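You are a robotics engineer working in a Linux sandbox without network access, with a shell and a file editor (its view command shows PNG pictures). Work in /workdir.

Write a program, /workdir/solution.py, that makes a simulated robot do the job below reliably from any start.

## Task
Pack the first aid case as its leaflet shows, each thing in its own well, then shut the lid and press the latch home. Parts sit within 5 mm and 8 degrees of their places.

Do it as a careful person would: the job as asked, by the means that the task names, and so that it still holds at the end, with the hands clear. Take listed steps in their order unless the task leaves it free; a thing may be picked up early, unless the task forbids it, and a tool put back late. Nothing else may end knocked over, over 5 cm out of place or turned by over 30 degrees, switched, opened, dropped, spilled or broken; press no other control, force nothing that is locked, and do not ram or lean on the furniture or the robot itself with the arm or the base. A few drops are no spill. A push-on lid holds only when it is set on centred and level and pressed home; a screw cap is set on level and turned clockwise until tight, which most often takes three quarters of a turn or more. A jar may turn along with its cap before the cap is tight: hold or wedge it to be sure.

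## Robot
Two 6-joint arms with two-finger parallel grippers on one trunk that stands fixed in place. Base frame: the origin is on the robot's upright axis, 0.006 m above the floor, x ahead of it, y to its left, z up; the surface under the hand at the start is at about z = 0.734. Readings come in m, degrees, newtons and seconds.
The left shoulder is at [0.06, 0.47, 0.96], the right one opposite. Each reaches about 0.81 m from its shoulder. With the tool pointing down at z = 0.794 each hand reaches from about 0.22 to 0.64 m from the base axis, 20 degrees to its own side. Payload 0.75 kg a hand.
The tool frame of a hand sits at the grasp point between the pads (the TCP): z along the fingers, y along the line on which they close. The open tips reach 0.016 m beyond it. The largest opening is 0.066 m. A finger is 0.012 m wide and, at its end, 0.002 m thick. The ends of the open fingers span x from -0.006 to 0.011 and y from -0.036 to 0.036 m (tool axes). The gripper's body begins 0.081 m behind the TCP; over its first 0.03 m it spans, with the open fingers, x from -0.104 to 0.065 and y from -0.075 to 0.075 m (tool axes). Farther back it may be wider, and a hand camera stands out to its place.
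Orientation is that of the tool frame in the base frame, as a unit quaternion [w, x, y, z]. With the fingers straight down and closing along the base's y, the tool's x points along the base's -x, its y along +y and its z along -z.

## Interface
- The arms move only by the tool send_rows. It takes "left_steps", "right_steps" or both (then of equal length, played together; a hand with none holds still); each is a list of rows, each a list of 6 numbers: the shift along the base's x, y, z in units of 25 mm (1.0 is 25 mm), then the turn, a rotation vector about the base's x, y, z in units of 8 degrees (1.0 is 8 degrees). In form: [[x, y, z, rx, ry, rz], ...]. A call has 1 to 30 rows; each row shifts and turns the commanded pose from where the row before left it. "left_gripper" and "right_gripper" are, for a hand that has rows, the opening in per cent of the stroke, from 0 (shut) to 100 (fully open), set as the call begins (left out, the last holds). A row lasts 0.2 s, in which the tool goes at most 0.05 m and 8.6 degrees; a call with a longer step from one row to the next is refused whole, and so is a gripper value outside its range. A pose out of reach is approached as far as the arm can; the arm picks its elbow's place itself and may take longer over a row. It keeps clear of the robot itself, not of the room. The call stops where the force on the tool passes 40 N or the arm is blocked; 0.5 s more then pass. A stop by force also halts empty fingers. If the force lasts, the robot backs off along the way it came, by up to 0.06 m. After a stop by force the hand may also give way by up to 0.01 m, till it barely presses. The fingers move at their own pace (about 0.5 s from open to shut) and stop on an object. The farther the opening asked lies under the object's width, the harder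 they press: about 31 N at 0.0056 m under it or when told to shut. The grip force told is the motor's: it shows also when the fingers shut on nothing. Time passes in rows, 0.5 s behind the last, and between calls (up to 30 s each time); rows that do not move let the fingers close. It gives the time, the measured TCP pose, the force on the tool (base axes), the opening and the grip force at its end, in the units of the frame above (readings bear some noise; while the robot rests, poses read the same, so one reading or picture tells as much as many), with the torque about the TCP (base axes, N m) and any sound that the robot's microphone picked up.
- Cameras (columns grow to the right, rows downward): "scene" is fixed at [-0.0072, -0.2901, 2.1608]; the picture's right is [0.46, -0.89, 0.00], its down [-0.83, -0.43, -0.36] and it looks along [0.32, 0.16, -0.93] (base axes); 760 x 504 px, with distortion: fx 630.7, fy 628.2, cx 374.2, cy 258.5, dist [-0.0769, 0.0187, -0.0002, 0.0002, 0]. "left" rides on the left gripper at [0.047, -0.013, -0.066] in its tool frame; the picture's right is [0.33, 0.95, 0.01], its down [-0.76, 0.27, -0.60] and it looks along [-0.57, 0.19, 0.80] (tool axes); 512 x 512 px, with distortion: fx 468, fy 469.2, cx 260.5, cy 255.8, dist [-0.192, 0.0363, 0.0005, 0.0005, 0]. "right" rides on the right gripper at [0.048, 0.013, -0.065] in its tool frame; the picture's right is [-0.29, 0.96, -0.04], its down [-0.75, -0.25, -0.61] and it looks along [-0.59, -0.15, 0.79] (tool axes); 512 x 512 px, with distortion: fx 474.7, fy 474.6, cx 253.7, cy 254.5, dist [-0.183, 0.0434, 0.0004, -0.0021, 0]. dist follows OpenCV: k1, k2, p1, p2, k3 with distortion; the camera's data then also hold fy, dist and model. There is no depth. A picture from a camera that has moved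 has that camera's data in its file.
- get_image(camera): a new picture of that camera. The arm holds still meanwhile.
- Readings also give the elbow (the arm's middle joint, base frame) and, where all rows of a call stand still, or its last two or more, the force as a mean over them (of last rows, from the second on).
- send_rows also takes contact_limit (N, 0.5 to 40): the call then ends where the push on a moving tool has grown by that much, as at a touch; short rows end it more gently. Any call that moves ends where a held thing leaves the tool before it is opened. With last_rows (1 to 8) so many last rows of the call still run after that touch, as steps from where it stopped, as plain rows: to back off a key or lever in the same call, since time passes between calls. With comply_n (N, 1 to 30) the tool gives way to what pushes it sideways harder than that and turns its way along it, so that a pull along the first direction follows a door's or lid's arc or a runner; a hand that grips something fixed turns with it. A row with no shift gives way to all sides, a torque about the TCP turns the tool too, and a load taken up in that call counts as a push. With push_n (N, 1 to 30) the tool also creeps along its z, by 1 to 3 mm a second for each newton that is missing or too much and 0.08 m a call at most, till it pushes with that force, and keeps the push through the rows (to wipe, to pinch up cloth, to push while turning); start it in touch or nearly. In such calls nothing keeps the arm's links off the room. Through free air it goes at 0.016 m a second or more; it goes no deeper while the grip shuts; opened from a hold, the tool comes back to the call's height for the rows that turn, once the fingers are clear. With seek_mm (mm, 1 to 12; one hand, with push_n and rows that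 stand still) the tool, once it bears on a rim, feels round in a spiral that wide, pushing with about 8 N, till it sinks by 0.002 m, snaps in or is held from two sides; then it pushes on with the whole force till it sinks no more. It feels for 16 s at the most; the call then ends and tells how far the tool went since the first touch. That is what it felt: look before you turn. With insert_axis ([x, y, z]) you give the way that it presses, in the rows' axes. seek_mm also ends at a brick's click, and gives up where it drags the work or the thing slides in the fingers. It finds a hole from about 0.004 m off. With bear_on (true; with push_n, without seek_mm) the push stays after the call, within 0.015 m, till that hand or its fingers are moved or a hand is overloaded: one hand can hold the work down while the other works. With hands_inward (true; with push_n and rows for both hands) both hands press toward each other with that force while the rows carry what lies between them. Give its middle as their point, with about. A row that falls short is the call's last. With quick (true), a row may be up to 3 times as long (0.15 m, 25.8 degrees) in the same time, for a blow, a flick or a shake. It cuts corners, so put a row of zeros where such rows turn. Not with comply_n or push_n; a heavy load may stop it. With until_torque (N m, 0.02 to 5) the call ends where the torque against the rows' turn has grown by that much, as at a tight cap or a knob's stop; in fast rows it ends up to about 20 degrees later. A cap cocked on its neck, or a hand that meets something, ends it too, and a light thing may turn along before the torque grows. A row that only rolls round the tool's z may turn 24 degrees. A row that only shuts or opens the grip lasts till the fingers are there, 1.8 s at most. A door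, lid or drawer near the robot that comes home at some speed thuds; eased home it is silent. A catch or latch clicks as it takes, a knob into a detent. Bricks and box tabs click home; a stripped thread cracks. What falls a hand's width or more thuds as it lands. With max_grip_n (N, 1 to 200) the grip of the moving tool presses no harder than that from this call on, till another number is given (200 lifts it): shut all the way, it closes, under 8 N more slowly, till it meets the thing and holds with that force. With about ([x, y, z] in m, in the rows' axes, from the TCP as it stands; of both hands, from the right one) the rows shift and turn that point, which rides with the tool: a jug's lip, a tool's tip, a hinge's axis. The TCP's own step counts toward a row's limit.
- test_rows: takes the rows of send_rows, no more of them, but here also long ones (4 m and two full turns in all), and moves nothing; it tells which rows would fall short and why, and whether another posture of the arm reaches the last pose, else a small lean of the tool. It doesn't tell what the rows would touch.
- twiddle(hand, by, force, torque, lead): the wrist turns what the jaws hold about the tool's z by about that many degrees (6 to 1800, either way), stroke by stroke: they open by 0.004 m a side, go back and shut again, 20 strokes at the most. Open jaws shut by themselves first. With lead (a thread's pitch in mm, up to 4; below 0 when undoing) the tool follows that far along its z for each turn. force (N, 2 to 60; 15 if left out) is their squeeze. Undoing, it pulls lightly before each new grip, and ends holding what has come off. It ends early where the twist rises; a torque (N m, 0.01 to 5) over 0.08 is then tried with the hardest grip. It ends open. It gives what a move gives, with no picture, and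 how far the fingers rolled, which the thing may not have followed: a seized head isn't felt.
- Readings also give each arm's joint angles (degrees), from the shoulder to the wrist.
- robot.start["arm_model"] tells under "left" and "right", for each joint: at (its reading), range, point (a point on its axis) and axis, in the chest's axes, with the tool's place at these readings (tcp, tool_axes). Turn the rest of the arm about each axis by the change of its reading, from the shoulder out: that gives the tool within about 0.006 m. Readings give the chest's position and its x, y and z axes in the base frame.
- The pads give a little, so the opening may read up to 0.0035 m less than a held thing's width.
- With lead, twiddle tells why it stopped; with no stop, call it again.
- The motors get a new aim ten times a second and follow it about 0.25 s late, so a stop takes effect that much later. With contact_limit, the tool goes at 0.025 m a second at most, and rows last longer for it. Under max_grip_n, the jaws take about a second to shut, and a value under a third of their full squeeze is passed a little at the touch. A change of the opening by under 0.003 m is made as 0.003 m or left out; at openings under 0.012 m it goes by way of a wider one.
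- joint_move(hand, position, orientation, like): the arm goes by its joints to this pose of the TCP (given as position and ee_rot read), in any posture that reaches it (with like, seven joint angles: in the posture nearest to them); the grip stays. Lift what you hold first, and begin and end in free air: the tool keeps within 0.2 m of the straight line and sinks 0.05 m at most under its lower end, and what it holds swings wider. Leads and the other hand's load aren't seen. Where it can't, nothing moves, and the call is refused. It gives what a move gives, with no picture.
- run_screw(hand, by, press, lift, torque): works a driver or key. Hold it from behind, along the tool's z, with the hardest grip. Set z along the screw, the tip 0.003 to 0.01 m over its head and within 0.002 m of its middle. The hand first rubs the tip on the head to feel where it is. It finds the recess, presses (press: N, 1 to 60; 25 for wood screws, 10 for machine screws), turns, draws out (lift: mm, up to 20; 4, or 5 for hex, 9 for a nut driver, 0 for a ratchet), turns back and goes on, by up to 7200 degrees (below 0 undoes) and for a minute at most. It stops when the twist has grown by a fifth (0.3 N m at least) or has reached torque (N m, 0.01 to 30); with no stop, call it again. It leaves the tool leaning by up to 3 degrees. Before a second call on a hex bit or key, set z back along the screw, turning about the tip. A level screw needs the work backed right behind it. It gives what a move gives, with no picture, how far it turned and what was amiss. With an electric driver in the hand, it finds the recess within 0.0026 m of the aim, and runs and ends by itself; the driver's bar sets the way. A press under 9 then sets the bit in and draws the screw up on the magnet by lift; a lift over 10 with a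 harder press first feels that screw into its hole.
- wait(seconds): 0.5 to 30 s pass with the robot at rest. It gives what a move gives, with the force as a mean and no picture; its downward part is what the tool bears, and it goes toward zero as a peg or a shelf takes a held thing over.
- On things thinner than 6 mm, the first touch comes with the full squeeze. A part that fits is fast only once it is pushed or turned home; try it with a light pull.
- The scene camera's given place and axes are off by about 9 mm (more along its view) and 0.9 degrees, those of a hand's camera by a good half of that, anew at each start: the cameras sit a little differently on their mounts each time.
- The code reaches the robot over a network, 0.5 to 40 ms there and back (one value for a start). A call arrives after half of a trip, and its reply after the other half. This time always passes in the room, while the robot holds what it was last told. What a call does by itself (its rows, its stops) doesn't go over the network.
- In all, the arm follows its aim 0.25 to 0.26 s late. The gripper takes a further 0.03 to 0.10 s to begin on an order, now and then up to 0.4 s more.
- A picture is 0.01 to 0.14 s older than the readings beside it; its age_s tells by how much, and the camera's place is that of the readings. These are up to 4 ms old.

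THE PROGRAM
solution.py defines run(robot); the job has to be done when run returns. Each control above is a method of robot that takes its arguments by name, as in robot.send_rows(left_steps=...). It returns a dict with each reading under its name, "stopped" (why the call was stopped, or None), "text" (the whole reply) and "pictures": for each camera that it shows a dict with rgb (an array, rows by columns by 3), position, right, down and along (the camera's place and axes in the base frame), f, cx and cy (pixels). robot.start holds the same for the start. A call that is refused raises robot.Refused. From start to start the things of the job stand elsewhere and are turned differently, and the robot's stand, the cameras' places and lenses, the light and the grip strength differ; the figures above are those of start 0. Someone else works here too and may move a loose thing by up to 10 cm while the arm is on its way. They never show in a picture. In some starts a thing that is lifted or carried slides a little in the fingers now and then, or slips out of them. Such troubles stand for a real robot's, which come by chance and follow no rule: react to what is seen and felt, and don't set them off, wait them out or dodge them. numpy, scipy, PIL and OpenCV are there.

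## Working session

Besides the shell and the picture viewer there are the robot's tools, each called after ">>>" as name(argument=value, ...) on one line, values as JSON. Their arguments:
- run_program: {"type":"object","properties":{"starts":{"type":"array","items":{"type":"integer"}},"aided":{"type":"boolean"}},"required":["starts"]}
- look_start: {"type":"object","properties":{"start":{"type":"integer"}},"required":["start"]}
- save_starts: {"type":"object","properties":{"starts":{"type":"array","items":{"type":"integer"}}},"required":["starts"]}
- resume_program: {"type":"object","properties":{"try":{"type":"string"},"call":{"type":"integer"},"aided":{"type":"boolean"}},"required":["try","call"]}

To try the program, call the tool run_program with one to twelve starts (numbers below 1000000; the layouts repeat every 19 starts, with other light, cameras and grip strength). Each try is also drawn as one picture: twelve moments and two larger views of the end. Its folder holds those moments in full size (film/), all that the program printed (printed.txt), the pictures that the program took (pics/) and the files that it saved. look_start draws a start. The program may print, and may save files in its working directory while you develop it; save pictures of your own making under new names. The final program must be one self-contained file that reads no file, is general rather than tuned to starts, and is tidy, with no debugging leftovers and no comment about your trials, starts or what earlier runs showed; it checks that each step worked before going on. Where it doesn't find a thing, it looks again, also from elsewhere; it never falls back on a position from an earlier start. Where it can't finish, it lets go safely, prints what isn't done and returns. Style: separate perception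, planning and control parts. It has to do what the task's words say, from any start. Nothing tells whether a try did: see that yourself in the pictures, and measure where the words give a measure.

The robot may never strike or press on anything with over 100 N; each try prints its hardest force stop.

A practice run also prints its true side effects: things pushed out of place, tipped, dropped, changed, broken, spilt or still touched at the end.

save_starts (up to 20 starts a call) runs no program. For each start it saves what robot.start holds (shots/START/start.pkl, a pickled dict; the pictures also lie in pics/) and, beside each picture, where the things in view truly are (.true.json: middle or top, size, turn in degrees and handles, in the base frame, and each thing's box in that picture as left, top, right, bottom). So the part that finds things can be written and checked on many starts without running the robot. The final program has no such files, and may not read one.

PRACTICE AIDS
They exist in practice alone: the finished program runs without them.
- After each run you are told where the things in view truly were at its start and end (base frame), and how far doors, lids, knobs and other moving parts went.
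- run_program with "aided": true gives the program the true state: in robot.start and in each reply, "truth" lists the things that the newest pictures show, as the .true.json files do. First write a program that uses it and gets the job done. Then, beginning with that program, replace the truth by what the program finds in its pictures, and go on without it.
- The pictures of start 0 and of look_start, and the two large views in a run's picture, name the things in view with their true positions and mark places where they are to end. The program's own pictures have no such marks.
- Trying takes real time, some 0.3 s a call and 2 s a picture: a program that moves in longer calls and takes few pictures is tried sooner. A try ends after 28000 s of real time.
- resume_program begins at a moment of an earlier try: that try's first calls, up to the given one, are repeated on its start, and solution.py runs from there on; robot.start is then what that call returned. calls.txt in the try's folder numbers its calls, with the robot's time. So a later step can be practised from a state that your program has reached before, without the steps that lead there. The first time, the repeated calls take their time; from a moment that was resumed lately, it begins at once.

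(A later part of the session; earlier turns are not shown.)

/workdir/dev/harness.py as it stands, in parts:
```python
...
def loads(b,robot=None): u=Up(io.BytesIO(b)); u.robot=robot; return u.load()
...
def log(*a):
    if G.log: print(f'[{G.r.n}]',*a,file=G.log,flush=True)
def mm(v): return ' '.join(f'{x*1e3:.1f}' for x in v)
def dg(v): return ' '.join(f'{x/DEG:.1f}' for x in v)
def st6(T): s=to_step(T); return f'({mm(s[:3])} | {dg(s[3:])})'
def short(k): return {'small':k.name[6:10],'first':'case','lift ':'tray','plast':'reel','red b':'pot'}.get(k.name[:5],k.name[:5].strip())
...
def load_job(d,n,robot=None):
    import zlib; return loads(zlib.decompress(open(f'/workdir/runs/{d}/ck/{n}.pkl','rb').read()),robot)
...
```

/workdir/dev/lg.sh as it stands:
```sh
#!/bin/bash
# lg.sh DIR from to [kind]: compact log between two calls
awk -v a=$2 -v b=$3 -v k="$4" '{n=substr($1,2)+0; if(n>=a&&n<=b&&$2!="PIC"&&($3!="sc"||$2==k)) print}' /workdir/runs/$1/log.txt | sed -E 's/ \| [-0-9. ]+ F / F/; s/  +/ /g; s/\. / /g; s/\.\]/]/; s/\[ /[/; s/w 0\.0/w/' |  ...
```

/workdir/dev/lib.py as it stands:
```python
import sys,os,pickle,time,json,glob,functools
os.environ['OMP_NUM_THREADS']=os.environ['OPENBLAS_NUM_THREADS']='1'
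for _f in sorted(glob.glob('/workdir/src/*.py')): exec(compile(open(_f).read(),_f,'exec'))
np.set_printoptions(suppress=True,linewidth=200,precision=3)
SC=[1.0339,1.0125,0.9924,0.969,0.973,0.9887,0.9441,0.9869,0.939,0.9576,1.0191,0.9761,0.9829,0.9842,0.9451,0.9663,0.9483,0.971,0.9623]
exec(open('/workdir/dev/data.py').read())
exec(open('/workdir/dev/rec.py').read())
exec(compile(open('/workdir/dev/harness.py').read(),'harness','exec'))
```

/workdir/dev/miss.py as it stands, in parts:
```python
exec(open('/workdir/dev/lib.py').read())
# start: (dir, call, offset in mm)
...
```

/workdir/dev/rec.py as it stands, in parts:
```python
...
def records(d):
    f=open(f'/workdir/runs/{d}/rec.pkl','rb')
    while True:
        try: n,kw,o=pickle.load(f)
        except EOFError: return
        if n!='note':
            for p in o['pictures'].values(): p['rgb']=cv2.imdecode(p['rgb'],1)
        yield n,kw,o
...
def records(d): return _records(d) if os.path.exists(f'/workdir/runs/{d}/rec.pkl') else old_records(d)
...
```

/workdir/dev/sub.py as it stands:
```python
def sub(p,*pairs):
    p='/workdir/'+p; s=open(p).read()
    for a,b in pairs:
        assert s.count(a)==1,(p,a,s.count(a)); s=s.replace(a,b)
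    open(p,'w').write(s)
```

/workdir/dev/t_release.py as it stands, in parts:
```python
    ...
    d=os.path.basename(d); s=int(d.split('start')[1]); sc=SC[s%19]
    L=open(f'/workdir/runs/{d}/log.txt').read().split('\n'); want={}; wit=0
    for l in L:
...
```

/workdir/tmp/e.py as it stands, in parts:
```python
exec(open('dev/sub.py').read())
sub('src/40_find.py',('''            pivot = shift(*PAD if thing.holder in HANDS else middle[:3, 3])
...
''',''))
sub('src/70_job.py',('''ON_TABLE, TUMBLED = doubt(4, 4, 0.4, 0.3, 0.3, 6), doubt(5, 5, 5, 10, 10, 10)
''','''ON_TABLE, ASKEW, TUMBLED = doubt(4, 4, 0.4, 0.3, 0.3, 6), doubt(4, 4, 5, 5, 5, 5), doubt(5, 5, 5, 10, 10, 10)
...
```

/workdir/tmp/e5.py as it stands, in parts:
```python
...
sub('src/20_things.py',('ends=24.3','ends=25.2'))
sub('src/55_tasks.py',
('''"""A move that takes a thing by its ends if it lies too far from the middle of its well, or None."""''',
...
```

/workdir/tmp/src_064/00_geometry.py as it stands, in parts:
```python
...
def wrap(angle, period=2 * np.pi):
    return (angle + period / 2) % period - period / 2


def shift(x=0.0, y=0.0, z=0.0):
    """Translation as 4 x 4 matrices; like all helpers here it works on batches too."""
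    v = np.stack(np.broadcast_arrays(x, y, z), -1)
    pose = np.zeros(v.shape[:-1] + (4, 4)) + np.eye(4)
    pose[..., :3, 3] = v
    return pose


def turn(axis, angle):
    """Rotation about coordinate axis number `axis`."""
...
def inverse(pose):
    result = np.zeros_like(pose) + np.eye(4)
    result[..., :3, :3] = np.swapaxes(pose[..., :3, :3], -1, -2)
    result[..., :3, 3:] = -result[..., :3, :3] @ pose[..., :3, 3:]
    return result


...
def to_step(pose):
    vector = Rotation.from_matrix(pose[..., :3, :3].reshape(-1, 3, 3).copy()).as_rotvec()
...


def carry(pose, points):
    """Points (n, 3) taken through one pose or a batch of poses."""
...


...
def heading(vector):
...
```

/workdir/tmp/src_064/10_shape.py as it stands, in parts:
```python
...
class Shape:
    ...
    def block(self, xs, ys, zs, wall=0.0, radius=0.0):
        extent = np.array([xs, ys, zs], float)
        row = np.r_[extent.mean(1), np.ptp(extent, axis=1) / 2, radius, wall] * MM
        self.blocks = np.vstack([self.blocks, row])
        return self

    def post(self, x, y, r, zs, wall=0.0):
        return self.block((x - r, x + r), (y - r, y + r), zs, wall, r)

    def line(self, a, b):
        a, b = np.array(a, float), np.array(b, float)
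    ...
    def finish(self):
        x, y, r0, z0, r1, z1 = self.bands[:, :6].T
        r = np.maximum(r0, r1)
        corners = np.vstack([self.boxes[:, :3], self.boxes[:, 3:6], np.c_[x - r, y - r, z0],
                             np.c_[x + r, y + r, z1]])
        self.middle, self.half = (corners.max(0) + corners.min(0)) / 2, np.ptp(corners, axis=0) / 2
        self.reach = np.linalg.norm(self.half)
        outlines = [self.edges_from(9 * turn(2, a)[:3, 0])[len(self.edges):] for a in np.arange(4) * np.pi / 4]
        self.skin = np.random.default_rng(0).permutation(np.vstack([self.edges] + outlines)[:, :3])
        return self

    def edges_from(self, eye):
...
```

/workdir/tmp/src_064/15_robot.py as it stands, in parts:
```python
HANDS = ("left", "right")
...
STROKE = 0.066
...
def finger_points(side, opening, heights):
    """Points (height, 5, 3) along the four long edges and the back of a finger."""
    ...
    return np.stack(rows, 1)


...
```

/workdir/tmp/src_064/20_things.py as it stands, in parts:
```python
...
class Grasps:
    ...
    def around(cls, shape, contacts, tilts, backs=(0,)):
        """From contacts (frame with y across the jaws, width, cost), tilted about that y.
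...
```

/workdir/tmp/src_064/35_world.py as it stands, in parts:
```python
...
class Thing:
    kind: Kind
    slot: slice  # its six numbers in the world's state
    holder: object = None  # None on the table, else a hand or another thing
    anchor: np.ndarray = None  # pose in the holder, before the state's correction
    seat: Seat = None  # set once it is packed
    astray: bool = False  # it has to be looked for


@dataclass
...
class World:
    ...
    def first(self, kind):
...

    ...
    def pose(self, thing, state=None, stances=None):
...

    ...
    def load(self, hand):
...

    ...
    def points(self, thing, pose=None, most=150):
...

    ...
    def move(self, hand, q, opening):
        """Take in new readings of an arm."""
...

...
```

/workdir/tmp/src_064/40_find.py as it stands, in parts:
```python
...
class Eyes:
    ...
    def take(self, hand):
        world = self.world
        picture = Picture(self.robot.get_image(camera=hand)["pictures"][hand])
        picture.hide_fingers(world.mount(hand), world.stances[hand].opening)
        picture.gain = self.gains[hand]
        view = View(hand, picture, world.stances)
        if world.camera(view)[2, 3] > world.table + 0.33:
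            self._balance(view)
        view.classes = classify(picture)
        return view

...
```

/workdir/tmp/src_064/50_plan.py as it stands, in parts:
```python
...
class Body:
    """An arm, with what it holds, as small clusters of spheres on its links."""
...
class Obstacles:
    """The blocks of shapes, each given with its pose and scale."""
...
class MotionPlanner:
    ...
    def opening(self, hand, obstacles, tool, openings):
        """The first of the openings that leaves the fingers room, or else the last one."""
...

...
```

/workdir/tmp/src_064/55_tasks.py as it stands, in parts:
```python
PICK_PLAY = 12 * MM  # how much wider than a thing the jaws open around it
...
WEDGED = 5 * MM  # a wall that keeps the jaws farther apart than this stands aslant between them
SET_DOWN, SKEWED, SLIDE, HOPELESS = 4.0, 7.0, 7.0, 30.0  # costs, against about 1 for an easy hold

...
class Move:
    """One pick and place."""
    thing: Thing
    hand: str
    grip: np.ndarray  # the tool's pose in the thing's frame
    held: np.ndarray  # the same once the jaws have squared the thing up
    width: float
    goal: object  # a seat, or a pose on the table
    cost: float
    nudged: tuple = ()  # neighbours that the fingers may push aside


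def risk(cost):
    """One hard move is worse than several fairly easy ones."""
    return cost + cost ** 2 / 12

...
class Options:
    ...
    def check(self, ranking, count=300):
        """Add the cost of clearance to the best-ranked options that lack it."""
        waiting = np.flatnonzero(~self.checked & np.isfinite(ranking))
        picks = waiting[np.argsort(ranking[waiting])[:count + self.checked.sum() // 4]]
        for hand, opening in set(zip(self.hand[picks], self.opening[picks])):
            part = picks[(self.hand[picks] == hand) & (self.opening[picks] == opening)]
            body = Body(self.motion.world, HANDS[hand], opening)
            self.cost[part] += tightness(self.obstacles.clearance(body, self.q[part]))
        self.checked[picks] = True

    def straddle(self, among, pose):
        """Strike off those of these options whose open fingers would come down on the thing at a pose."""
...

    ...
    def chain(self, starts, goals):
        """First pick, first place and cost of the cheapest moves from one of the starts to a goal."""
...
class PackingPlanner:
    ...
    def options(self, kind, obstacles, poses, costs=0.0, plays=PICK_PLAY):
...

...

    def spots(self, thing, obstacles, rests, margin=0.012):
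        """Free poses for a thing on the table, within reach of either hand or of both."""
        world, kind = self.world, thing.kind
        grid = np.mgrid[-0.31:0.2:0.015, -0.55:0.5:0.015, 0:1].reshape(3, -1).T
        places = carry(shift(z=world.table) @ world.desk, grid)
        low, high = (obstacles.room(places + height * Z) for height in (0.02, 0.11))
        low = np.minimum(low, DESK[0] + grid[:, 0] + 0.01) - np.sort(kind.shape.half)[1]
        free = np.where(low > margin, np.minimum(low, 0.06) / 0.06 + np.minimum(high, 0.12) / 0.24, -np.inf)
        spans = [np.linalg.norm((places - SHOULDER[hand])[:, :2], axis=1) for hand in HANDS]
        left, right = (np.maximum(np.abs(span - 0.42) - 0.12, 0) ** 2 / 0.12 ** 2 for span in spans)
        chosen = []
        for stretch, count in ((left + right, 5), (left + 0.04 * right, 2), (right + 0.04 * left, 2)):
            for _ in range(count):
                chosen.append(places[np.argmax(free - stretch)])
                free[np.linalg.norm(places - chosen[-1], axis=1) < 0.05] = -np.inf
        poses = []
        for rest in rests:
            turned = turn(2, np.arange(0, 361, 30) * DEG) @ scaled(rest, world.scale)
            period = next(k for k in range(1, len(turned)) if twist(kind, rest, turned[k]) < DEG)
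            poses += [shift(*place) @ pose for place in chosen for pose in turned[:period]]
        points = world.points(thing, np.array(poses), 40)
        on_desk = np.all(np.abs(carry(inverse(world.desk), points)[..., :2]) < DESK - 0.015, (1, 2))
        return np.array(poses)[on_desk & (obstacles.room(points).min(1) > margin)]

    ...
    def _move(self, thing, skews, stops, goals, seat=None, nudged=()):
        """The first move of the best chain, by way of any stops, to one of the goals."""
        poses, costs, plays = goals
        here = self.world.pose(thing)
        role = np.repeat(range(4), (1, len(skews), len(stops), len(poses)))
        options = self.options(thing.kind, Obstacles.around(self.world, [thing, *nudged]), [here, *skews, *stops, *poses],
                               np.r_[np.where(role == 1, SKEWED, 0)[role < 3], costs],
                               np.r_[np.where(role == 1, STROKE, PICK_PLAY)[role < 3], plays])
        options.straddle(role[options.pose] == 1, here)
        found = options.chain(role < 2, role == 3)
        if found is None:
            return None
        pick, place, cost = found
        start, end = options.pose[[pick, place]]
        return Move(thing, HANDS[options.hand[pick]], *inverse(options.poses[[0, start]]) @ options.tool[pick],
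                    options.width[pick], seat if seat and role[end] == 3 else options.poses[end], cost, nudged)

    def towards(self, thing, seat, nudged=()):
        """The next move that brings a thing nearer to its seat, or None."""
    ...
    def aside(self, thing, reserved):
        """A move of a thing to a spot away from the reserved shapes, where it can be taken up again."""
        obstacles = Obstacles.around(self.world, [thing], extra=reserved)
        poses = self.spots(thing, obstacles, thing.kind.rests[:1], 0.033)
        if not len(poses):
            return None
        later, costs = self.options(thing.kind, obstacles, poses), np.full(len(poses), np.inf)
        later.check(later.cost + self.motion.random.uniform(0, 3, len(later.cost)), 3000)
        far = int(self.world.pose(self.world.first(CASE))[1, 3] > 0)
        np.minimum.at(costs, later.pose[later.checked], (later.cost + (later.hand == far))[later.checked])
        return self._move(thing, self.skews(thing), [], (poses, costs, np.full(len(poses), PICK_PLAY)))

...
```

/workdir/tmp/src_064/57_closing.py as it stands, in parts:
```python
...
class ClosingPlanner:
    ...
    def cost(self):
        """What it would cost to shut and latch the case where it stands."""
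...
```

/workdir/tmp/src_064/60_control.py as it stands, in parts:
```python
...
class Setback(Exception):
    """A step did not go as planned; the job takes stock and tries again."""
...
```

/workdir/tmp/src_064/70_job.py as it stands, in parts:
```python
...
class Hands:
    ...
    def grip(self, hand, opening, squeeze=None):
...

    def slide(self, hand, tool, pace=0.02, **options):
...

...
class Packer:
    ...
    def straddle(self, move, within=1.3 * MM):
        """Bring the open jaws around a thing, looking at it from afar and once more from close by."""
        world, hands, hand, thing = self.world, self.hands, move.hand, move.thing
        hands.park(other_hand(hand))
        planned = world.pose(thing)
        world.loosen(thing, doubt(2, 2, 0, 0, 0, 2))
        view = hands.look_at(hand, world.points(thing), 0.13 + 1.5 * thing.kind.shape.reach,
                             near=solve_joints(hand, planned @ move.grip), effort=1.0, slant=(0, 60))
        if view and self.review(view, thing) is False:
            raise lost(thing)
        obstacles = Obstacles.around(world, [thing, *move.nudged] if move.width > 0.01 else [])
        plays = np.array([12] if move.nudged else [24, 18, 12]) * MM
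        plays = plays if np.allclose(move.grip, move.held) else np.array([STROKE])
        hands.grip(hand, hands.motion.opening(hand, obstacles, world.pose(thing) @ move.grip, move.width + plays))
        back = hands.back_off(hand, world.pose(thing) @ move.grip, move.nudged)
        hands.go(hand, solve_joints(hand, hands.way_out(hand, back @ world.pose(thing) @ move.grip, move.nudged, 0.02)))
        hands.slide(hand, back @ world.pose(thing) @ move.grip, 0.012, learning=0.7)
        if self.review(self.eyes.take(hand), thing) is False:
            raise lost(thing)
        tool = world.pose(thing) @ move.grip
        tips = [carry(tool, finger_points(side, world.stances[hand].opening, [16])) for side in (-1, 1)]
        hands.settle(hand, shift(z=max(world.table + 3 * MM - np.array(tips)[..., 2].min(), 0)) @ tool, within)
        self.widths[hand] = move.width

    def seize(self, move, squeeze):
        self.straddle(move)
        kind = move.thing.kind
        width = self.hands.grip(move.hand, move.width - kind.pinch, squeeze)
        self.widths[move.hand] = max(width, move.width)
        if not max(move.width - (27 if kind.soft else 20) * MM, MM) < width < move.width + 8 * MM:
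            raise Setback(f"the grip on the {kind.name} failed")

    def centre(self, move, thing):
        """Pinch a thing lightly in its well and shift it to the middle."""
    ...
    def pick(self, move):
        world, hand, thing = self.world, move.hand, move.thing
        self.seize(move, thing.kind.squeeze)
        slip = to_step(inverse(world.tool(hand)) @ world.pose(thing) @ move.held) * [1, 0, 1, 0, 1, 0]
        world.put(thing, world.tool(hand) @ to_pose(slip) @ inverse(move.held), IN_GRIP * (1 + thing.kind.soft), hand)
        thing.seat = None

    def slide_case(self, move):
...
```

```bash
cd /workdir && python3 - <<'E'
exec(open('dev/sub.py').read())
sub('src/10_shape.py',("""np.vstack([self.edges] + outlines)[:, :3])
""","""np.vstack([self.edges] + outlines)[:, :3])
        self.corners = self.skin[np.argmax(list(itertools.product((-1, 1), repeat=3)) @ self.skin.T, 1)]
"""))
sub('src/35_world.py',("""    astray: bool = False  # it has to be looked for
""","""    astray: bool = False  # it has to be looked for
    tried: tuple = ()  # tool poses from which it could not be taken up
"""))
sub('src/55_tasks.py',("rests, margin=0.012)","rests, margin=0.008)"),("thing.kind.rests[:1], 0.033)","thing.kind.rests[:1], 0.031)"),
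("points = world.points(thing, np.array(poses), 40)","points = carry(np.array(poses), np.vstack([kind.shape.corners, kind.shape.skin[:32]]) * world.scale)"),
("DESK - 0.015, (1, 2))","DESK - 0.01, (1, 2))"),
("""may push aside
""","""may push aside

    @property
    def skewed(self):
        return not np.allclose(self.grip, self.held)
"""),
("""        found = options.chain(role < 2, role == 3)
""","""        for tool in thing.tried:
            options.cost += FAILED * (role[options.pose] < 2) * np.exp(-3 * np.sum((options.tool - tool) ** 2, (1, 2)))
        found = options.chain(role < 2, role == 3)
"""),
("SET_DOWN, SKEWED, SLIDE, HOPELESS = 4.0, 7.0, 7.0, 30.0","SET_DOWN, SKEWED, SLIDE, FAILED, HOPELESS = 4.0, 7.0, 7.0, 6.0, 30.0"))
sub('src/70_job.py',("plays = plays if np.allclose(move.grip, move.held) else np.array([STROKE])","plays = np.array([STROKE]) if move.skewed else plays"),
("""        self.straddle(move)
        kind = move.thing.kind
        width = self.hands.grip(move.hand, move.width - kind.pinch, squeeze)
        self.widths[move.hand] = max(width, move.width)
""","""        \"\"\"Shut the jaws on a thing; gives the tool's pose as they met it.\"\"\"
        hands, hand, kind = self.hands, move.hand, move.thing.kind
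        self.straddle(move)
        width, tool = hands.grip(hand, move.width - kind.pinch, squeeze), self.world.tool(hand)
        if move.skewed and width > move.width + 3 * MM:  # if it is wedged, it squares up as it comes free
            hands.slide(hand, shift(z=0.018) @ tool, 0.006, learning=0.0)
            width = hands.grip(hand, move.width - kind.pinch, squeeze)
        self.widths[hand] = max(width, move.width)
"""),
("""            raise Setback(f"the grip on the {kind.name} failed")
""","""            raise Setback(f"the grip on the {kind.name} failed")
        return tool
"""),
("""        self.seize(move, thing.kind.squeeze)
        slip = to_step(inverse(world.tool(hand)) @ world.pose(thing) @ move.held) * [1, 0, 1, 0, 1, 0]
""","""        thing.tried += (world.pose(thing) @ move.grip,)
        tool = self.seize(move, thing.kind.squeeze)
        slip = to_step(inverse(tool) @ world.pose(thing) @ move.held) * [1, 0, 1, 0, 1, 0]
"""),
("""IN_GRIP * (1 + thing.kind.soft), hand)
        thing.seat = None
""","""IN_GRIP * (1 + thing.kind.soft), hand)
        thing.seat, thing.tried = None, ()
"""))
E
dev/lg.sh 065_start5701 196 222 yello | grep -v "yello sc" | cut -c1-160; for d in runs/061* runs/065*; do awk '/MOVE yello . seat/{p=1;print substr($0,1,28)} p&&/(lower by|release at)/{print substr($0,1,100)} /DONE/{p=0}' $d/log.txt ; done
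```

```text
[197] move l settle by -2.6 1.3 -24.1 miss -0.6 -0.0 1.0 F[2 -2 5] w548 
[198] grip l -36.2 -> 28.8 7.9 
[199] move l withdraw by 0.0 0.0 20.0 miss 0.3 1.1 -1.9 F[-1 2 -9] w288 
[200] load shift (-1.1 0.5 0.5 | 0.3 -0.1 0.3)
[201] move l place by -165.1 -241.6 47.7 miss -0.4 0.9 0.1 F[-6 18 -1] w288 
[202] load shift (-0.0 -0.0 -0.0 | -0.1 0.4 -0.2)
[202] witness shift 0.0 0.0 0.0 | 0.0 0.0 0.0
[203] move l place by 6.9 4.8 -11.4 miss -1.2 -0.9 1.2 F[10 -26 -1] w288 
[204] move l place by 1.9 1.3 -6.1 miss 0.5 2.2 -5.4 F[-10 25 -1] w288 
[205] load shift (-0.0 0.0 -0.0 | 0.4 0.1 0.1)
[207] witness shift -0.4 -0.3 0.4 | -0.5 -0.1 0.1
[208] move l settle by -0.5 -2.7 4.9 miss -0.2 -0.8 2.1 F[8 -21 -3] w288 
[209] move l settle by 0.2 0.8 -2.1 miss -0.4 -0.6 -1.7 F[4 -8 4] w288 
[210] move l settle by 0.4 0.6 1.7 miss 0.0 0.1 1.2 F[-5 12 -4] w288 
[211] move l lower by -0.0 -0.1 -21.2 miss -1.0 -1.7 7.6 F[1 -7 8] w29 
[212] load shift (-0.4 0.2 -0.1 | 1.0 1.2 -0.4)
[213] move l lower by 1.7 1.6 -24.8 miss -6.8 -4.6 8.3 F[-3 -2 9] w3 
[214] move l place by 6.8 4.6 29.5 miss -0.6 -1.0 2.1 F[-0 -0 -7] w298 
[216] move l withdraw by -2.9 -2.9 19.6 miss -0.1 1.2 -3.6 F[-8 20 -2] w298 
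[217] move l place by -3.5 -4.3 -0.9 miss 0.1 1.3 2.6 F[-10 26 -2] w298 
[218] load shift (2.6 1.1 -4.4 | 1.0 12.5 -0.0)
[220] witness shift -3.0 0.5 1.5 | -0.9 2.7 1.8
[220] DONE yello l seat c3 [2.0 3.1 73.5 / 12.2] TRUE yello 2.4,-4.6,71.5/13.2! Setback('the yellow plaster carton sits badly in t
[220] SETBACK the yellow plaster carton sits badly in the fingers ['carry_out', 'place']
[221] load shift (-0.2 0.2 0.3 | -0.5 0.7 0.9)
[222] move l withdraw by -0.0 4.2 19.6 miss 1.0 -0.5 3.1 F[-2 2 -7] w298 
[331] MOVE yello r seat c3 g
[367] MOVE yello r seat c2 g
[391]  move r lower by -1.3 -0.7 -24.4 miss -0.6 -0.4 -1.1 | 0.1 0.1 -0.4 F [4. 2. 3.] w 0.0278  
[393]  move r lower by 0.3 0.4 -15.0 miss -0.1 -0.2 1.9 | 0.3 0.0 -0.2 F [-16. -13.   4.] w 0.0278  
[393]  release at -2.1 -0.0 4.6 3.0 tilt 48.7
[257] MOVE yello r seat c1 g
[274]  move r lower by 0.5 -0.5 -19.6 miss 0.1 -0.6 0.5 | -0.2 -0.1 0.2 F [2. 1. 4.] w 0.0285  
[276]  move r lower by 0.0 0.6 -17.2 miss 0.5 -0.5 -0.1 | 0.0 -0.2 0.1 F [2. 3. 3.] w 0.0285  
[276]  release at 0.7 0.1 1.9 0.2 tilt 0.5
[239] MOVE yello r seat c1 g
[260]  move r lower by 0.2 -0.7 -19.6 miss 0.0 0.0 0.2 | -0.5 0.0 -0.0 F [2. 2. 4.] w 0.027  
[262]  move r lower by 0.2 -0.3 -15.2 miss 0.5 0.6 0.3 | -0.1 -0.1 0.0 F [2. 3. 4.] w 0.027  
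[262]  release at 0.3 0.7 2.2 0.1 tilt 24.6
[216] MOVE yello l seat c1 g
[242]  move l lower by -0.1 -0.4 -19.1 miss -0.6 -0.0 1.2 | -0.4 0.1 -0.1 F [-0. -3.  4.] w 0.0274  
[244]  move l lower by 0.5 0.3 -17.7 miss -0.3 -0.1 1.0 | -0.4 -0.0 0.0 F [ 2. -2.  4.] w 0.0274  
[244]  release at 0.4 -0.2 3.0 0.4 tilt 30.9
[386] MOVE yello r seat c1 g
[406]  move r lower by 0.5 -0.5 -19.9 miss -0.2 0.2 0.7 | 0.3 -0.5 0.1 F [-0.  2.  5.] w 0.0282  
[408]  move r lower by 0.4 -0.2 -17.6 miss 0.5 0.2 0.4 | 0.0 -0.1 0.1 F [2. 2. 5.] w 0.0282  
[408]  release at -0.2 0.5 2.4 0.1 tilt 16.9
[287] MOVE yello l seat c2 g
[308]  move l lower by -0.2 -0.4 -20.9 miss -0.0 0.5 -2.6 | 0.1 0.3 -0.1 F [-3.  8.  3.] w 0.0278  
[310]  move l lower by -0.2 -0.3 -13.3 miss 0.5 1.2 -1.9 | 0.3 -0.0 -0.0 F [-2.  4.  3.] w 0.0278  
[310]  release at -1.4 0.2 0.0 0.3 tilt 33.8
[279] MOVE yello l seat c8 g
[300]  move l lower by -0.0 0.1 -18.7 miss -0.9 0.5 -4.2 | 0.1 0.3 0.1 F [ 7. -8.  3.] w 0.0274  
[302]  move l lower by 0.8 -0.6 -11.5 miss -0.6 0.8 1.0 | -0.1 -0.1 0.2 F [ 6. -6.  4.] w 0.0274  
[302]  release at -2.6 0.6 3.6 3.1 tilt 10.6
[354] MOVE yello l seat c1 g
[375]  move l lower by -0.5 -0.3 -19.4 miss -0.4 0.5 -0.5 | 0.1 -0.1 -0.2 F [-0.  1.  4.] w 0.0298  
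[377]  move l lower by 0.6 -0.3 -17.7 miss -0.4 -0.6 -0.6 | 0.2 0.0 0.1 F [ 1. -4.  5.] w 0.0298  
[377]  release at 0.6 0.3 1.5 0.2 tilt 21.0
[189] MOVE yello l seat c3 g
[211]  move l lower by -0.0 -0.1 -21.2 miss -1.0 -1.7 7.6 | -0.5 -0.4 0.2 F [ 1. -7.  8.] w 0.029  
[213]  move l lower by 1.7 1.6 -24.8 miss -6.8 -4.6 8.3 | -0.4 -0.2 -0.4 F [-3. -2.  9.] w 0.03  
[237] MOVE yello l seat c2 g
[262]  move l lower by -0.4 -0.1 -20.2 miss -0.8 -1.1 -0.0 | -0.2 -0.2 0.0 F [ 2. -7.  3.] w 0.029  
[264]  move l lower by 0.7 1.2 -17.7 miss -0.3 0.1 1.0 | -0.1 -0.3 0.2 F [-3.  9.  3.] w 0.029  
[264]  release at -2.1 -0.1 3.9 3.1 tilt 25.4
[358] MOVE yello r seat c10 
[383]  move r lower by 0.6 0.1 -19.2 miss 0.5 0.5 1.1 | 0.5 -0.1 -0.0 F [-1.  1.  4.] w 0.029  
[385]  move r lower by -0.6 -1.0 -18.5 miss -0.3 0.5 -0.4 | 0.3 0.4 0.2 F [1. 1. 5.] w 0.029  
[385]  release at -0.6 1.4 3.4 3.4 tilt 37.8
[182] MOVE yello l seat c1 g
[210]  move l lower by 0.5 0.1 -20.7 miss 0.6 -0.6 -0.0 | 0.0 0.0 -0.0 F [ 0. -3.  4.] w 0.0276  
[212]  move l lower by -0.3 0.6 -16.5 miss 0.6 -0.8 0.0 | 0.1 0.1 0.1 F [-0. -0.  4.] w 0.0276  
[212]  release at -0.4 0.8 1.9 0.2 tilt 11.8
[287] MOVE yello r seat c1 g
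[313]  move r lower by -0.4 -0.2 -19.9 miss 0.9 0.3 1.1 | 0.2 -0.1 -0.2 F [1. 2. 4.] w 0.0271  
[315]  move r lower by -0.3 -0.7 -16.1 miss 0.9 1.1 1.5 | 0.4 -0.2 -0.1 F [1. 4. 4.] w 0.0271  
[315]  release at -1.4 0.8 3.5 0.4 tilt 25.6
[176] MOVE yello r seat c1 g
[208]  move r lower by -0.2 -0.6 -20.5 miss -0.4 0.8 0.2 | 0.1 -0.1 0.2 F [-0.  1.  4.] w 0.0283  
[210]  move r lower by 0.6 -0.3 -16.8 miss 0.5 1.1 1.1 | 0.5 -0.1 -0.0 F [2. 4. 4.] w 0.0283  
[210]  release at -0.8 -1.4 3.0 0.5 tilt 12.6
[214] MOVE yello r seat c1 g
[239]  move r lower by -0.2 -0.5 -20.3 miss 0.2 1.0 2.5 | 0.2 -0.2 -0.0 F [-0. -1.  4.] w 0.0276  
[241]  move r lower by -0.3 -0.9 -18.8 miss 0.7 0.9 1.4 | 0.1 0.1 -0.0 F [3. 2. 6.] w 0.0276  
[241]  release at -0.8 0.9 3.3 0.2 tilt 12.2
```

>>> resume_program(try="064_start5718", call=171, aided=true)

```text
start 5718: the program ran to its end; ended at 561 s after 2 calls; force stops 0; side effects: none; picture: runs/070_start5718/film.png
truly, at the start (base frame, m): first aid case middle [0.466, -0.052, 0.778], turned -89.0 degrees; white dressing carton middle [0.612, -0.419, 0.749], turned -4.0 degrees; purple lozenge carton middle [0.556, 0.37, 0.756], turned 92.0 degrees; yellow plaster carton middle [0.571, 0.299, 0.769], turned -43.0 degrees; small saline bottle middle [0.603, 0.1, 0.789], turned 48.0 degrees; small antiseptic bottle middle [0.606, 0.17, 0.789], turned 26.0 degrees; red balm pot middle [0.395, -0.308, 0.754], turned -22.0 degrees; long crepe bandage middle [0.479, 0.178, 0.746]; long crepe bandage middle [0.294, 0.239, 0.746]; long crepe bandage middle [0.353, 0.166, 0.746]; lift out tray middle [0.474, -0.49, 0.745], turned 120.0 degrees; short crepe bandage middle [0.601, -0.231, 0.744]; plaster tape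 reel middle [0.28, 0.311, 0.745], turned 113.0 degrees; plaster tape reel middle [0.604, -0.167, 0.745], turned 110.0 degrees; green latch middle [0.616, -0.049, 0.99], turned to 70.0 degrees (shut 0.0, open 80.0); case lid middle [0.602, -0.049, 0.895], turned to 110.0 degrees (shut 0.0, open 110.0)
truly, at the end (base frame, m): first aid case middle [0.433, -0.041, 0.778], turned -75.0 degrees; white dressing carton middle [0.407, 0.043, 0.754], turned -75.0 degrees; purple lozenge carton middle [0.453, -0.002, 0.768], turned 105.0 degrees; yellow plaster carton middle [0.571, 0.299, 0.769], turned -43.0 degrees; small saline bottle middle [0.603, 0.1, 0.789], turned 48.0 degrees; small antiseptic bottle middle [0.606, 0.17, 0.789], turned 26.0 degrees; red balm pot middle [0.395, -0.308, 0.754], turned -22.0 degrees; long crepe bandage middle [0.479, 0.178, 0.746]; long crepe bandage middle [0.294, 0.239, 0.746]; long crepe bandage middle [0.353, 0.166, 0.746]; lift out tray middle [0.474, -0.49, 0.745], turned 120.0 degrees; short crepe bandage middle [0.601, -0.231, 0.744]; plaster tape reel middle [0.28, 0.311, 0.745], turned 113.0 degrees; plaster tape reel middle [0.604, -0.167, 0.745], turned 110.0 degrees
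truly, parts that move: green latch turns from 0 (shut) to 80 (open) degrees: 70 at the start, 70 to 70 on the way, 70 at the end; case lid turns from 0 (shut) to 110 (open) degrees: 110 at the start, 110 to 110 on the way, 110 at the end; green case handle turns from 0 (shut) to 90 (open) degrees: 0.1 at the start, 0.1 to 0.1 on the way, 0.1 at the end
ValueError('attempt to get argmax of an empty sequence') 163 2
```

```bash
cd /workdir && tail -12 runs/070_start5718/log.txt | cut -c1-160
```

```text
    return shape.finish()
           ~~~~~~~~~~~~^^
  File "/workdir/src/10_shape.py", line 97, in finish
    self.corners = self.skin[np.argmax(list(itertools.product((-1, 1), repeat=3)) @ self.skin.T, 1)]
                             ~~~~~~~~~^^^^^^^^^^^^^^^^^^^^^^^^^^^^^^^^^^^^^^^^^^^^^^^^^^^^^^^^^^^^^
    return _wrapfunc(a, 'argmax', axis=axis, out=out, **kwds)
    return bound(*args, **kwds)
ValueError: attempt to get argmax of an empty sequence

[163] END
```

```bash
cd /workdir && python3 - <<'E'
exec(open('dev/sub.py').read())
sub('src/10_shape.py',("""        self.corners = self.skin[np.argmax(list(itertools.product((-1, 1), repeat=3)) @ self.skin.T, 1)]
        return self
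""","""        return self

    @property
    def corners(self):
        return self.skin[np.argmax(list(itertools.product((-1, 1), repeat=3)) @ self.skin.T, 1)]
"""))
E
cat > tmp/t2.py <<'E'
exec(open('/workdir/dev/lib.py').read())
for d in sys.argv[1:]:
    d=os.path.basename(d); s=int(d.split('start')[1]); sc=SC[s%19]
    L=open(f'/workdir/runs/{d}/log.txt').read().split('\n'); want=[int(l[1:l.index(']')]) for l in L if 'PIC' in l and 'lower' in l]
    for n,kw,o in records(d):
        if n=='get_image': last=o; h=kw['camera']
        elif n=='note' and kw=='view' and o['n'] in want:
            w=loads(o['world']); t=w.load(h)
            if not t or t.kind not in (YELLOW_CARTON,SALINE,ANTISEPTIC): continue
            T={x['name']:x for x in last.get('truth',[])}
            if t.kind.name not in T or CASE.name not in T: continue
            c=T[CASE.name]; Hc=w.pose(w.first(CASE)); x=T[t.kind.name]
            rel_true=Hc[:3,:3].T@(np.array(x['centre'])-c['centre'])+np.array([0,3.1,45.8])*MM*sc
            R=inverse(Hc)@w.pose(t)
            if abs(R[1,3])<.06: print(short(t.kind),d,h[0],o['n'],'est',mm(R[:3,3]/sc),'err',mm(rel_true-R[:3,3]),'tilt',x.get('tilt',0),dg([np.arccos(w.pose(t)[2,2])]),'yaw',(x['yaw']-c['yaw']+90)%180-90,dg([wrap(heading(R[:3,0]),np.pi)]),'size',np.array(x['size'])/sc)
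E
python3 tmp/t2.py runs/063* runs/061* runs/065* | sort | grep yello
```

```text
yello 061_start3804 l 325 est -188.1 -41.9 35.7 err 0.4 -1.5 2.8 tilt 2 0.2 yaw -7.0 -7.4 size [0.03  0.074 0.077]
yello 061_start3804 r 392 est 54.5 -0.2 61.1 err 1.2 1.0 1.1 tilt 3 2.9 yaw 0.0 -0.4 size [0.03  0.074 0.077]
yello 061_start3805 r 275 est 57.7 -0.3 62.2 err 0.0 -0.5 0.8 tilt 0 0.2 yaw 0.0 0.2 size [0.029 0.074 0.077]
yello 061_start3808 l 233 est -197.5 -30.4 37.2 err 0.2 1.0 0.5 tilt 2 0.3 yaw -71.0 -70.7 size [0.03  0.073 0.077]
yello 061_start3808 r 261 est 57.2 -0.3 61.0 err -0.2 1.6 0.5 tilt 0 0.6 yaw 0.0 -0.0 size [0.03  0.073 0.077]
yello 061_start3809 l 243 est 57.8 -0.6 62.7 err 0.9 -0.1 0.9 tilt 0 0.4 yaw -1.0 -0.1 size [0.029 0.074 0.077]
yello 061_start3812 r 407 est 56.9 0.1 62.4 err -0.9 -0.6 0.6 tilt 1 0.7 yaw 0.0 0.1 size [0.03  0.074 0.077]
yello 061_start3815 l 309 est 56.7 -0.3 58.4 err 0.3 1.2 1.8 tilt 1 0.3 yaw 0.0 -0.1 size [0.03  0.073 0.077]
yello 061_start3816 l 301 est 53.9 0.4 57.4 err 0.7 1.4 1.0 tilt 3 2.7 yaw 0.0 0.1 size [0.03  0.074 0.077]
yello 063_start3804 l 295 est -187.0 -41.5 35.8 err 0.6 -0.1 1.9 tilt 1 0.4 yaw -8.0 -7.9 size [0.03  0.074 0.077]
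yello 063_start3804 r 323 est 59.2 -3.4 65.5 err -0.5 2.8 5.8 tilt 6 3.2 yaw 0.0 -0.4 size [0.03  0.074 0.077]
yello 065_start5700 l 376 est 57.2 -0.6 61.6 err 0.9 1.8 0.7 tilt 1 0.2 yaw 0.0 -0.2 size [0.03  0.074 0.076]
yello 065_start5701 l 212 est 57.1 -0.2 70.4 err -1.2 1.6 2.0 tilt 4 3.5 yaw 1.0 0.2 size [0.03  0.074 0.077]
yello 065_start5701 l 263 est 56.3 -0.3 62.7 err -0.1 0.7 1.8 tilt 4 3.3 yaw 0.0 0.0 size [0.03  0.074 0.077]
yello 065_start5702 r 384 est 56.2 2.5 64.4 err -0.5 -0.0 0.5 tilt 3 2.8 yaw 0.0 -0.0 size [0.029 0.074 0.077]
yello 065_start5703 l 211 est 56.5 0.7 61.2 err 0.4 0.6 1.2 tilt 1 0.1 yaw 0.0 -0.0 size [0.03  0.074 0.076]
yello 065_start5706 r 314 est 56.6 1.0 62.2 err -0.3 -0.2 0.5 tilt 0 0.3 yaw 0.0 -0.2 size [0.03  0.074 0.077]
yello 065_start5707 r 209 est 57.0 -1.0 61.4 err 1.2 2.3 1.4 tilt 1 0.1 yaw 0.0 0.2 size [0.029 0.074 0.077]
yello 065_start5718 r 240 est 55.9 0.6 63.6 err 0.6 0.9 1.8 tilt 0 0.3 yaw 0.0 -0.0 size [0.029 0.074 0.077]
```

>>> resume_program(try="064_start5718", call=171, aided=true)

```text
start 5718: the program ran to its end; ended at 1162 s after 186 calls; force stops 0; side effects: fa balm is still touched; picture: runs/071_start5718/film.png
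truly, at the start (base frame, m): first aid case middle [0.466, -0.052, 0.778], turned -89.0 degrees; white dressing carton middle [0.612, -0.419, 0.749], turned -4.0 degrees; purple lozenge carton middle [0.556, 0.37, 0.756], turned 92.0 degrees; yellow plaster carton middle [0.571, 0.299, 0.769], turned -43.0 degrees; small saline bottle middle [0.603, 0.1, 0.789], turned 48.0 degrees; small antiseptic bottle middle [0.606, 0.17, 0.789], turned 26.0 degrees; red balm pot middle [0.395, -0.308, 0.754], turned -22.0 degrees; long crepe bandage middle [0.479, 0.178, 0.746]; long crepe bandage middle [0.294, 0.239, 0.746]; long crepe bandage middle [0.353, 0.166, 0.746]; lift out tray middle [0.474, -0.49, 0.745], turned 120.0 degrees; short crepe bandage middle [0.601, -0.231, 0.744]; plaster tape reel middle [0.28, 0.311, 0.745], turned 113.0 degrees; plaster tape reel middle [0.604, -0.167, 0.745], turned 110.0 degrees; green latch middle [0.616, -0.049, 0.99], turned to 70.0 degrees (shut 0.0, open 80.0); case lid middle [0.602, -0.049, 0.895], turned to 110.0 degrees (shut 0.0, open 110.0)
truly, at the end (base frame, m): first aid case middle [0.433, 0.025, 0.778], turned -85.0 degrees; white dressing carton middle [0.421, 0.111, 0.754], turned -84.0 degrees; purple lozenge carton middle [0.457, 0.06, 0.768], turned 95.0 degrees; yellow plaster carton middle [0.571, 0.299, 0.769], turned -43.0 degrees; small saline bottle middle [0.603, 0.1, 0.789], turned 48.0 degrees; small antiseptic bottle middle [0.606, 0.17, 0.789], turned 26.0 degrees; red balm pot middle [0.393, -0.011, 0.802], turned -144.0 degrees; long crepe bandage middle [0.479, 0.179, 0.746]; long crepe bandage middle [0.294, 0.239, 0.746]; long crepe bandage middle [0.353, 0.167, 0.746]; lift out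 tray middle [0.474, -0.49, 0.745], turned 120.0 degrees; short crepe bandage middle [0.601, -0.231, 0.744]; plaster tape reel middle [0.28, 0.311, 0.745], turned 113.0 degrees; plaster tape reel middle [0.604, -0.167, 0.745], turned 110.0 degrees; green case handle middle [0.574, 0.037, 0.867], turned to 0.6 degrees (shut 0.0, open 90.0); case lid middle [0.568, 0.038, 0.895], turned to 110.0 degrees (shut 0.0, open 110.0)
truly, parts that move: green latch turns from 0 (shut) to 80 (open) degrees: 70 at the start, 69.9 to 70 on the way, 69.9 at the end; case lid turns from 0 (shut) to 110 (open) degrees: 110 at the start, 109.9 to 110 on the way, 110 at the end; green case handle turns from 0 (shut) to 90 (open) degrees: 0.1 at the start, 0.1 to 0.6 on the way, 0.6 at the end
172:the purple lozenge carton sits askew@[] | 188:the purple lozenge carton is not where it should b@['measure_load', 'inspect_load'] | 243:the purple lozenge carton is not where it should b@['place', 'inspect_load'] | 309:something is in the hand's way@['place', 'settle'] | 347:something is in the hand's way@['place', 'settle'] | purpl 2.3,0.2,37.0/38.6! | purpl 0.8,-1.4,6.0/41.0! | pot 65.5,-10.2,41.5/0.0! | pot 69.4,-9.0,42.5/1.0! 347 170
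```

```bash
cd /workdir && dev/lg.sh 071_start5718 176 190 purpl | cut -c1-150 | head -40; dev/lg.sh 071_start5718 228 244 purpl | cut -c1-150 | head -30;  python3 dev/show.py -s400 071_start5718 176 180 185 186 188 236 243 2>&1 | tail -3
```

```text
[176] purpl sc 0.80 col 0.98 sh 1.00 n 187 sur 0.8
[177] grip r 66.0 -> 65.8 0.1 
[178] move r straddle by 39.3 -29.2 -30.9 miss 0.5 -1.6 0.7 F[-15 -16 1] w658 
[179] move r straddle by -1.5 5.1 -20.4 miss 0.2 -0.6 0.7 F[-11 -15 3] w658 
[180] purpl sc 0.69 col 0.99 sh 0.98 n 153 sur 3.0
[181] move r settle by 0.4 6.5 -24.4 miss -0.3 0.2 0.4 F[-12 -16 4] w658 
[182] grip r -37.7 -> 41.0 6.1 
[183] move r seize by 0.0 0.0 18.0 miss 1.9 -1.0 -0.0 F[4 3 -6] w232 
[184] grip r -37.7 -> 13.2 1.5 
[185] move r withdraw by -34.8 34.8 34.4 miss -1.7 -1.5 -12.6 F[3 2 -11] w032 
[186] purpl sc 0.11 col 0.44 sh 0.27 n 79 sur 2.4
[186] purpl sc 0.32 col 0.39 sh 0.30 n 90 sur 3.4
[186] purpl sc 0.32 col 0.39 sh 0.30 n 90 sur 3.4
[186] load shift (7.4 -0.1 0.5 | -5.0 -2.6 3.7)
[187] move r place by 14.9 -12.5 21.2 miss -1.1 -1.6 -7.1 F[-14 -22 -4] w028 
[188] purpl sc 0.26 col 0.46 sh 0.35 n 103 sur 4.1
[188] purpl sc 0.28 col 0.32 sh 0.36 n 102 sur 2.6
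[188] purpl sc 0.26 col 0.46 sh 0.35 n 103 sur 4.1
[188] DONE purpl r seat c17 [-5.4 -1.9 57.9 / 8.8] TRUE purpl 2.3,0.2,37.0/38.6! Setback('the purple lozenge carton is not where i
[188] SETBACK the purple lozenge carton is not where it should be ['carry_out', 'place', 'measure_load', 'inspect_load']
[189] grip r 44.3 -> 44.8 0.0 
[190] move r rise by 0.0 0.0 40.0 miss -0.2 1.0 2.0 F[-1 -3 -8] w448 
[229] purpl sc 0.76 col 1.00 sh 0.90 n 158 sur 0.6
[230] grip l 66.0 -> 65.6 0.1 
[231] move l straddle by -33.0 -22.9 -75.1 miss -1.0 1.7 1.7 F[1 -1 3] w656 
[232] move l straddle by 1.0 -1.7 -21.7 miss 0.2 -0.7 0.9 F[-6 10 4] w656 
[233] purpl sc 0.76 col 0.99 sh 0.85 n 80 sur 2.9
[234] move l settle by 10.7 4.2 -22.1 miss 0.0 -4.7 4.0 F[-10 15 5] w66 
[235] move l settle by -0.0 4.7 -4.0 miss -0.2 -4.3 3.7 F[6 -16 8] w66 
[236] move l settle by 0.2 4.3 -3.7 miss -0.2 -4.2 3.8 F[8 -22 6] w66 
[237] move l settle by 0.2 4.2 -3.8 miss -0.5 -2.6 4.2 F[-8 7 6] w66 
[238] move l settle by 0.5 2.6 -4.2 miss -0.5 -2.9 3.7 F[6 -20 11] w66 
[239] grip l -37.7 -> 46.4 6.9 
[240] move l seize by 0.0 -0.0 18.0 miss 0.6 8.0 -7.0 F[8 -13 -5] w32 
[241] grip l -37.7 -> 27.6 6.9 
[242] move l withdraw by -2.2 -21.2 87.4 miss 2.2 12.5 -12.1 F[-10 19 -1] w 
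[243] purpl sc 0.18 col 0.56 sh 0.77 n 91 sur 2.2
[243] purpl sc 0.06 col 0.37 sh 0.77 n 75 sur 2.2
[243] purpl sc 0.18 col 0.56 sh 0.77 n 91 sur 2.2
[243] purpl sc 0.10 col 0.44 sh 0.76 n 43 sur 1.6
[243] DONE purpl l seat c21 [-26.2 6.5 85.5 / 27.5] TRUE purpl 0.8,-1.4,6.0/41.0! Setback('the purple lozenge carton is not where 
[243] SETBACK the purple lozenge carton is not where it should be ['carry_out', 'place', 'inspect_load']
[244] grip l 44.3 -> 44.4 0.1 
```

View /workdir/tmp/show.png

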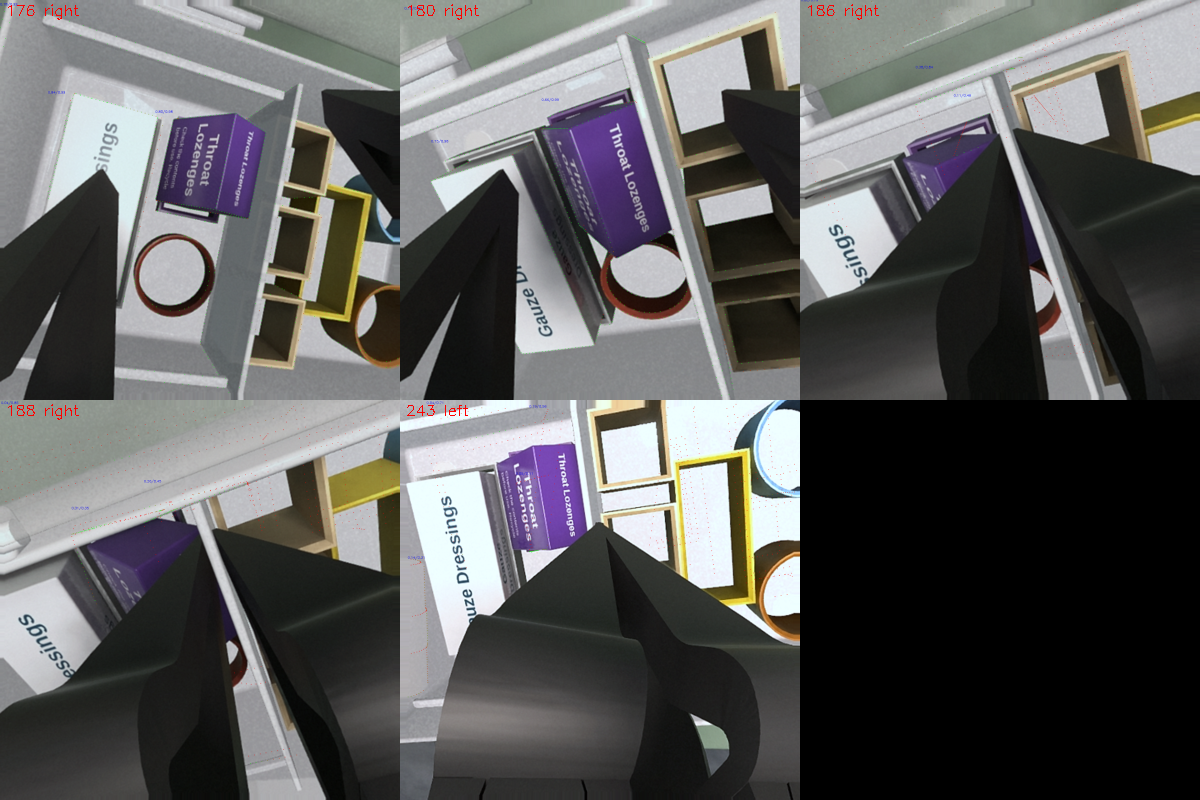

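```bash
cd /workdir && grep -n "def finger_points" -B8 -A12 src/15_robot.py && cp tmp/src_064/70_job.py src/70_job.py && python3 - <<'E'
exec(open('dev/sub.py').read())
sub('src/55_tasks.py',("""
    @property
    def skewed(self):
        return not np.allclose(self.grip, self.held)
""",""),
("""        for hand, opening in set(zip(self.hand[picks], self.opening[picks])):
            part = picks[(self.hand[picks] == hand) & (self.opening[picks] == opening)]
            body = Body(self.motion.world, HANDS[hand], opening)
""","""        for hand, width, opening in set(zip(self.hand[picks], self.width[picks], self.opening[picks])):
            part = picks[(self.hand[picks] == hand) & (self.width[picks] == width) & (self.opening[picks] == opening)]
            closing = [] if self.kind is CASE else np.arange(width + 5 * MM, opening, 6 * MM)
            swept = [finger_points(side, gap, [12, -6, -24]) for side in (-1, 1) for gap in closing]
            body = Body(self.motion.world, HANDS[hand], opening, np.reshape(swept, (-1, 3)) if swept else None)
"""))
sub('src/70_job.py',("""        self.seize(move, thing.kind.squeeze)
""","""        thing.tried += (world.pose(thing) @ move.grip,)
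        self.seize(move, thing.kind.squeeze)
"""),
("""IN_GRIP * (1 + thing.kind.soft), hand)
        thing.seat = None
""","""IN_GRIP * (1 + thing.kind.soft), hand)
        thing.seat, thing.tried = None, ()
"""))
E
cat > tmp/t3.py <<'E'
exec(open('/workdir/dev/lib.py').read())
job=load_job('066_start5718',172); w=job.world; P=job.planner; t=w.first(PURPLE_CARTON); seat=SEATS[1]
C=inverse(w.pose(w.first(CASE)))
def rep(m):
    if not m: print(None); return
    T=C@w.pose(t)@m.grip; print(m.hand,round(m.cost,1),'w',mm([m.width]),'at',mm(T[:3,3]),'z',T[:3,2],'y',T[:3,1],'skew',st6(inverse(m.grip)@m.held),type(m.goal))
t0=time.time(); rep(P.towards(t,seat)); print(time.time()-t0)
old=P.skews
def skews(thing):
    kind, here = thing.kind, w.pose(thing); top=shift(z=kind.shape.half[2]-0.01)
    return old(thing)+[here@top@turn(0,l*DEG)@inverse(top) for l in (-24,-12,12,24)]
P.skews=skews
t0=time.time(); rep(P.towards(t,seat)); print(time.time()-t0)
o=P.options(t.kind,Obstacles.around(w,[t]),[w.pose(t),*skews(t)],0,np.r_[PICK_PLAY,[STROKE]*12]); o.straddle(o.pose>0,w.pose(t)); o.check(o.cost,100000)
for p in range(13):
    for wd in np.unique(o.width):
        m=(o.pose==p)&(o.width==wd)&np.isfinite(o.cost)
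        if m.any(): print(p,mm([wd]),m.sum(),o.cost[m].min().round(1))
E
python3 tmp/t3.py
```

```text
66-
67-
68-def push_torques(hand, q, force):
69-    """What the joints must give for the fingertips to push with a force."""
70-    frames = link_frames(hand, q)
71-    return (np.cross(carry(frames[5], TIP[None]) - frames[:, :3, 3], force) * frames[range(6), :3, AXES]).sum(1)
72-
73-
74:def finger_points(side, opening, heights):
75-    """Points (height, 5, 3) along the four long edges and the back of a finger."""
76-    half, inner, outer = (np.interp(heights, FINGER[:, 0], FINGER[:, k]) * MM for k in (1, 2, 3))
77-    rows = [np.c_[PAD[0] + k * half, side * (opening / 2 + face), np.asarray(heights) * MM]
78-            for k, face in ((-1, inner), (1, inner), (-1, outer), (0, outer), (1, outer))]
79-    return np.stack(rows, 1)
80-
81-
82-def hand_shape(opening, scale):
83-    """The gripper as the cameras see it, in the units of things of that scale."""
84-    shape, heights = Shape(), np.r_[-72, -52:17:4]
85-    for side in (-1, 1):
86-        for section, below in zip(finger_points(side, opening, heights[1:]) / MM, heights):
None
4.05989670753479
None
3.696959972381592
```

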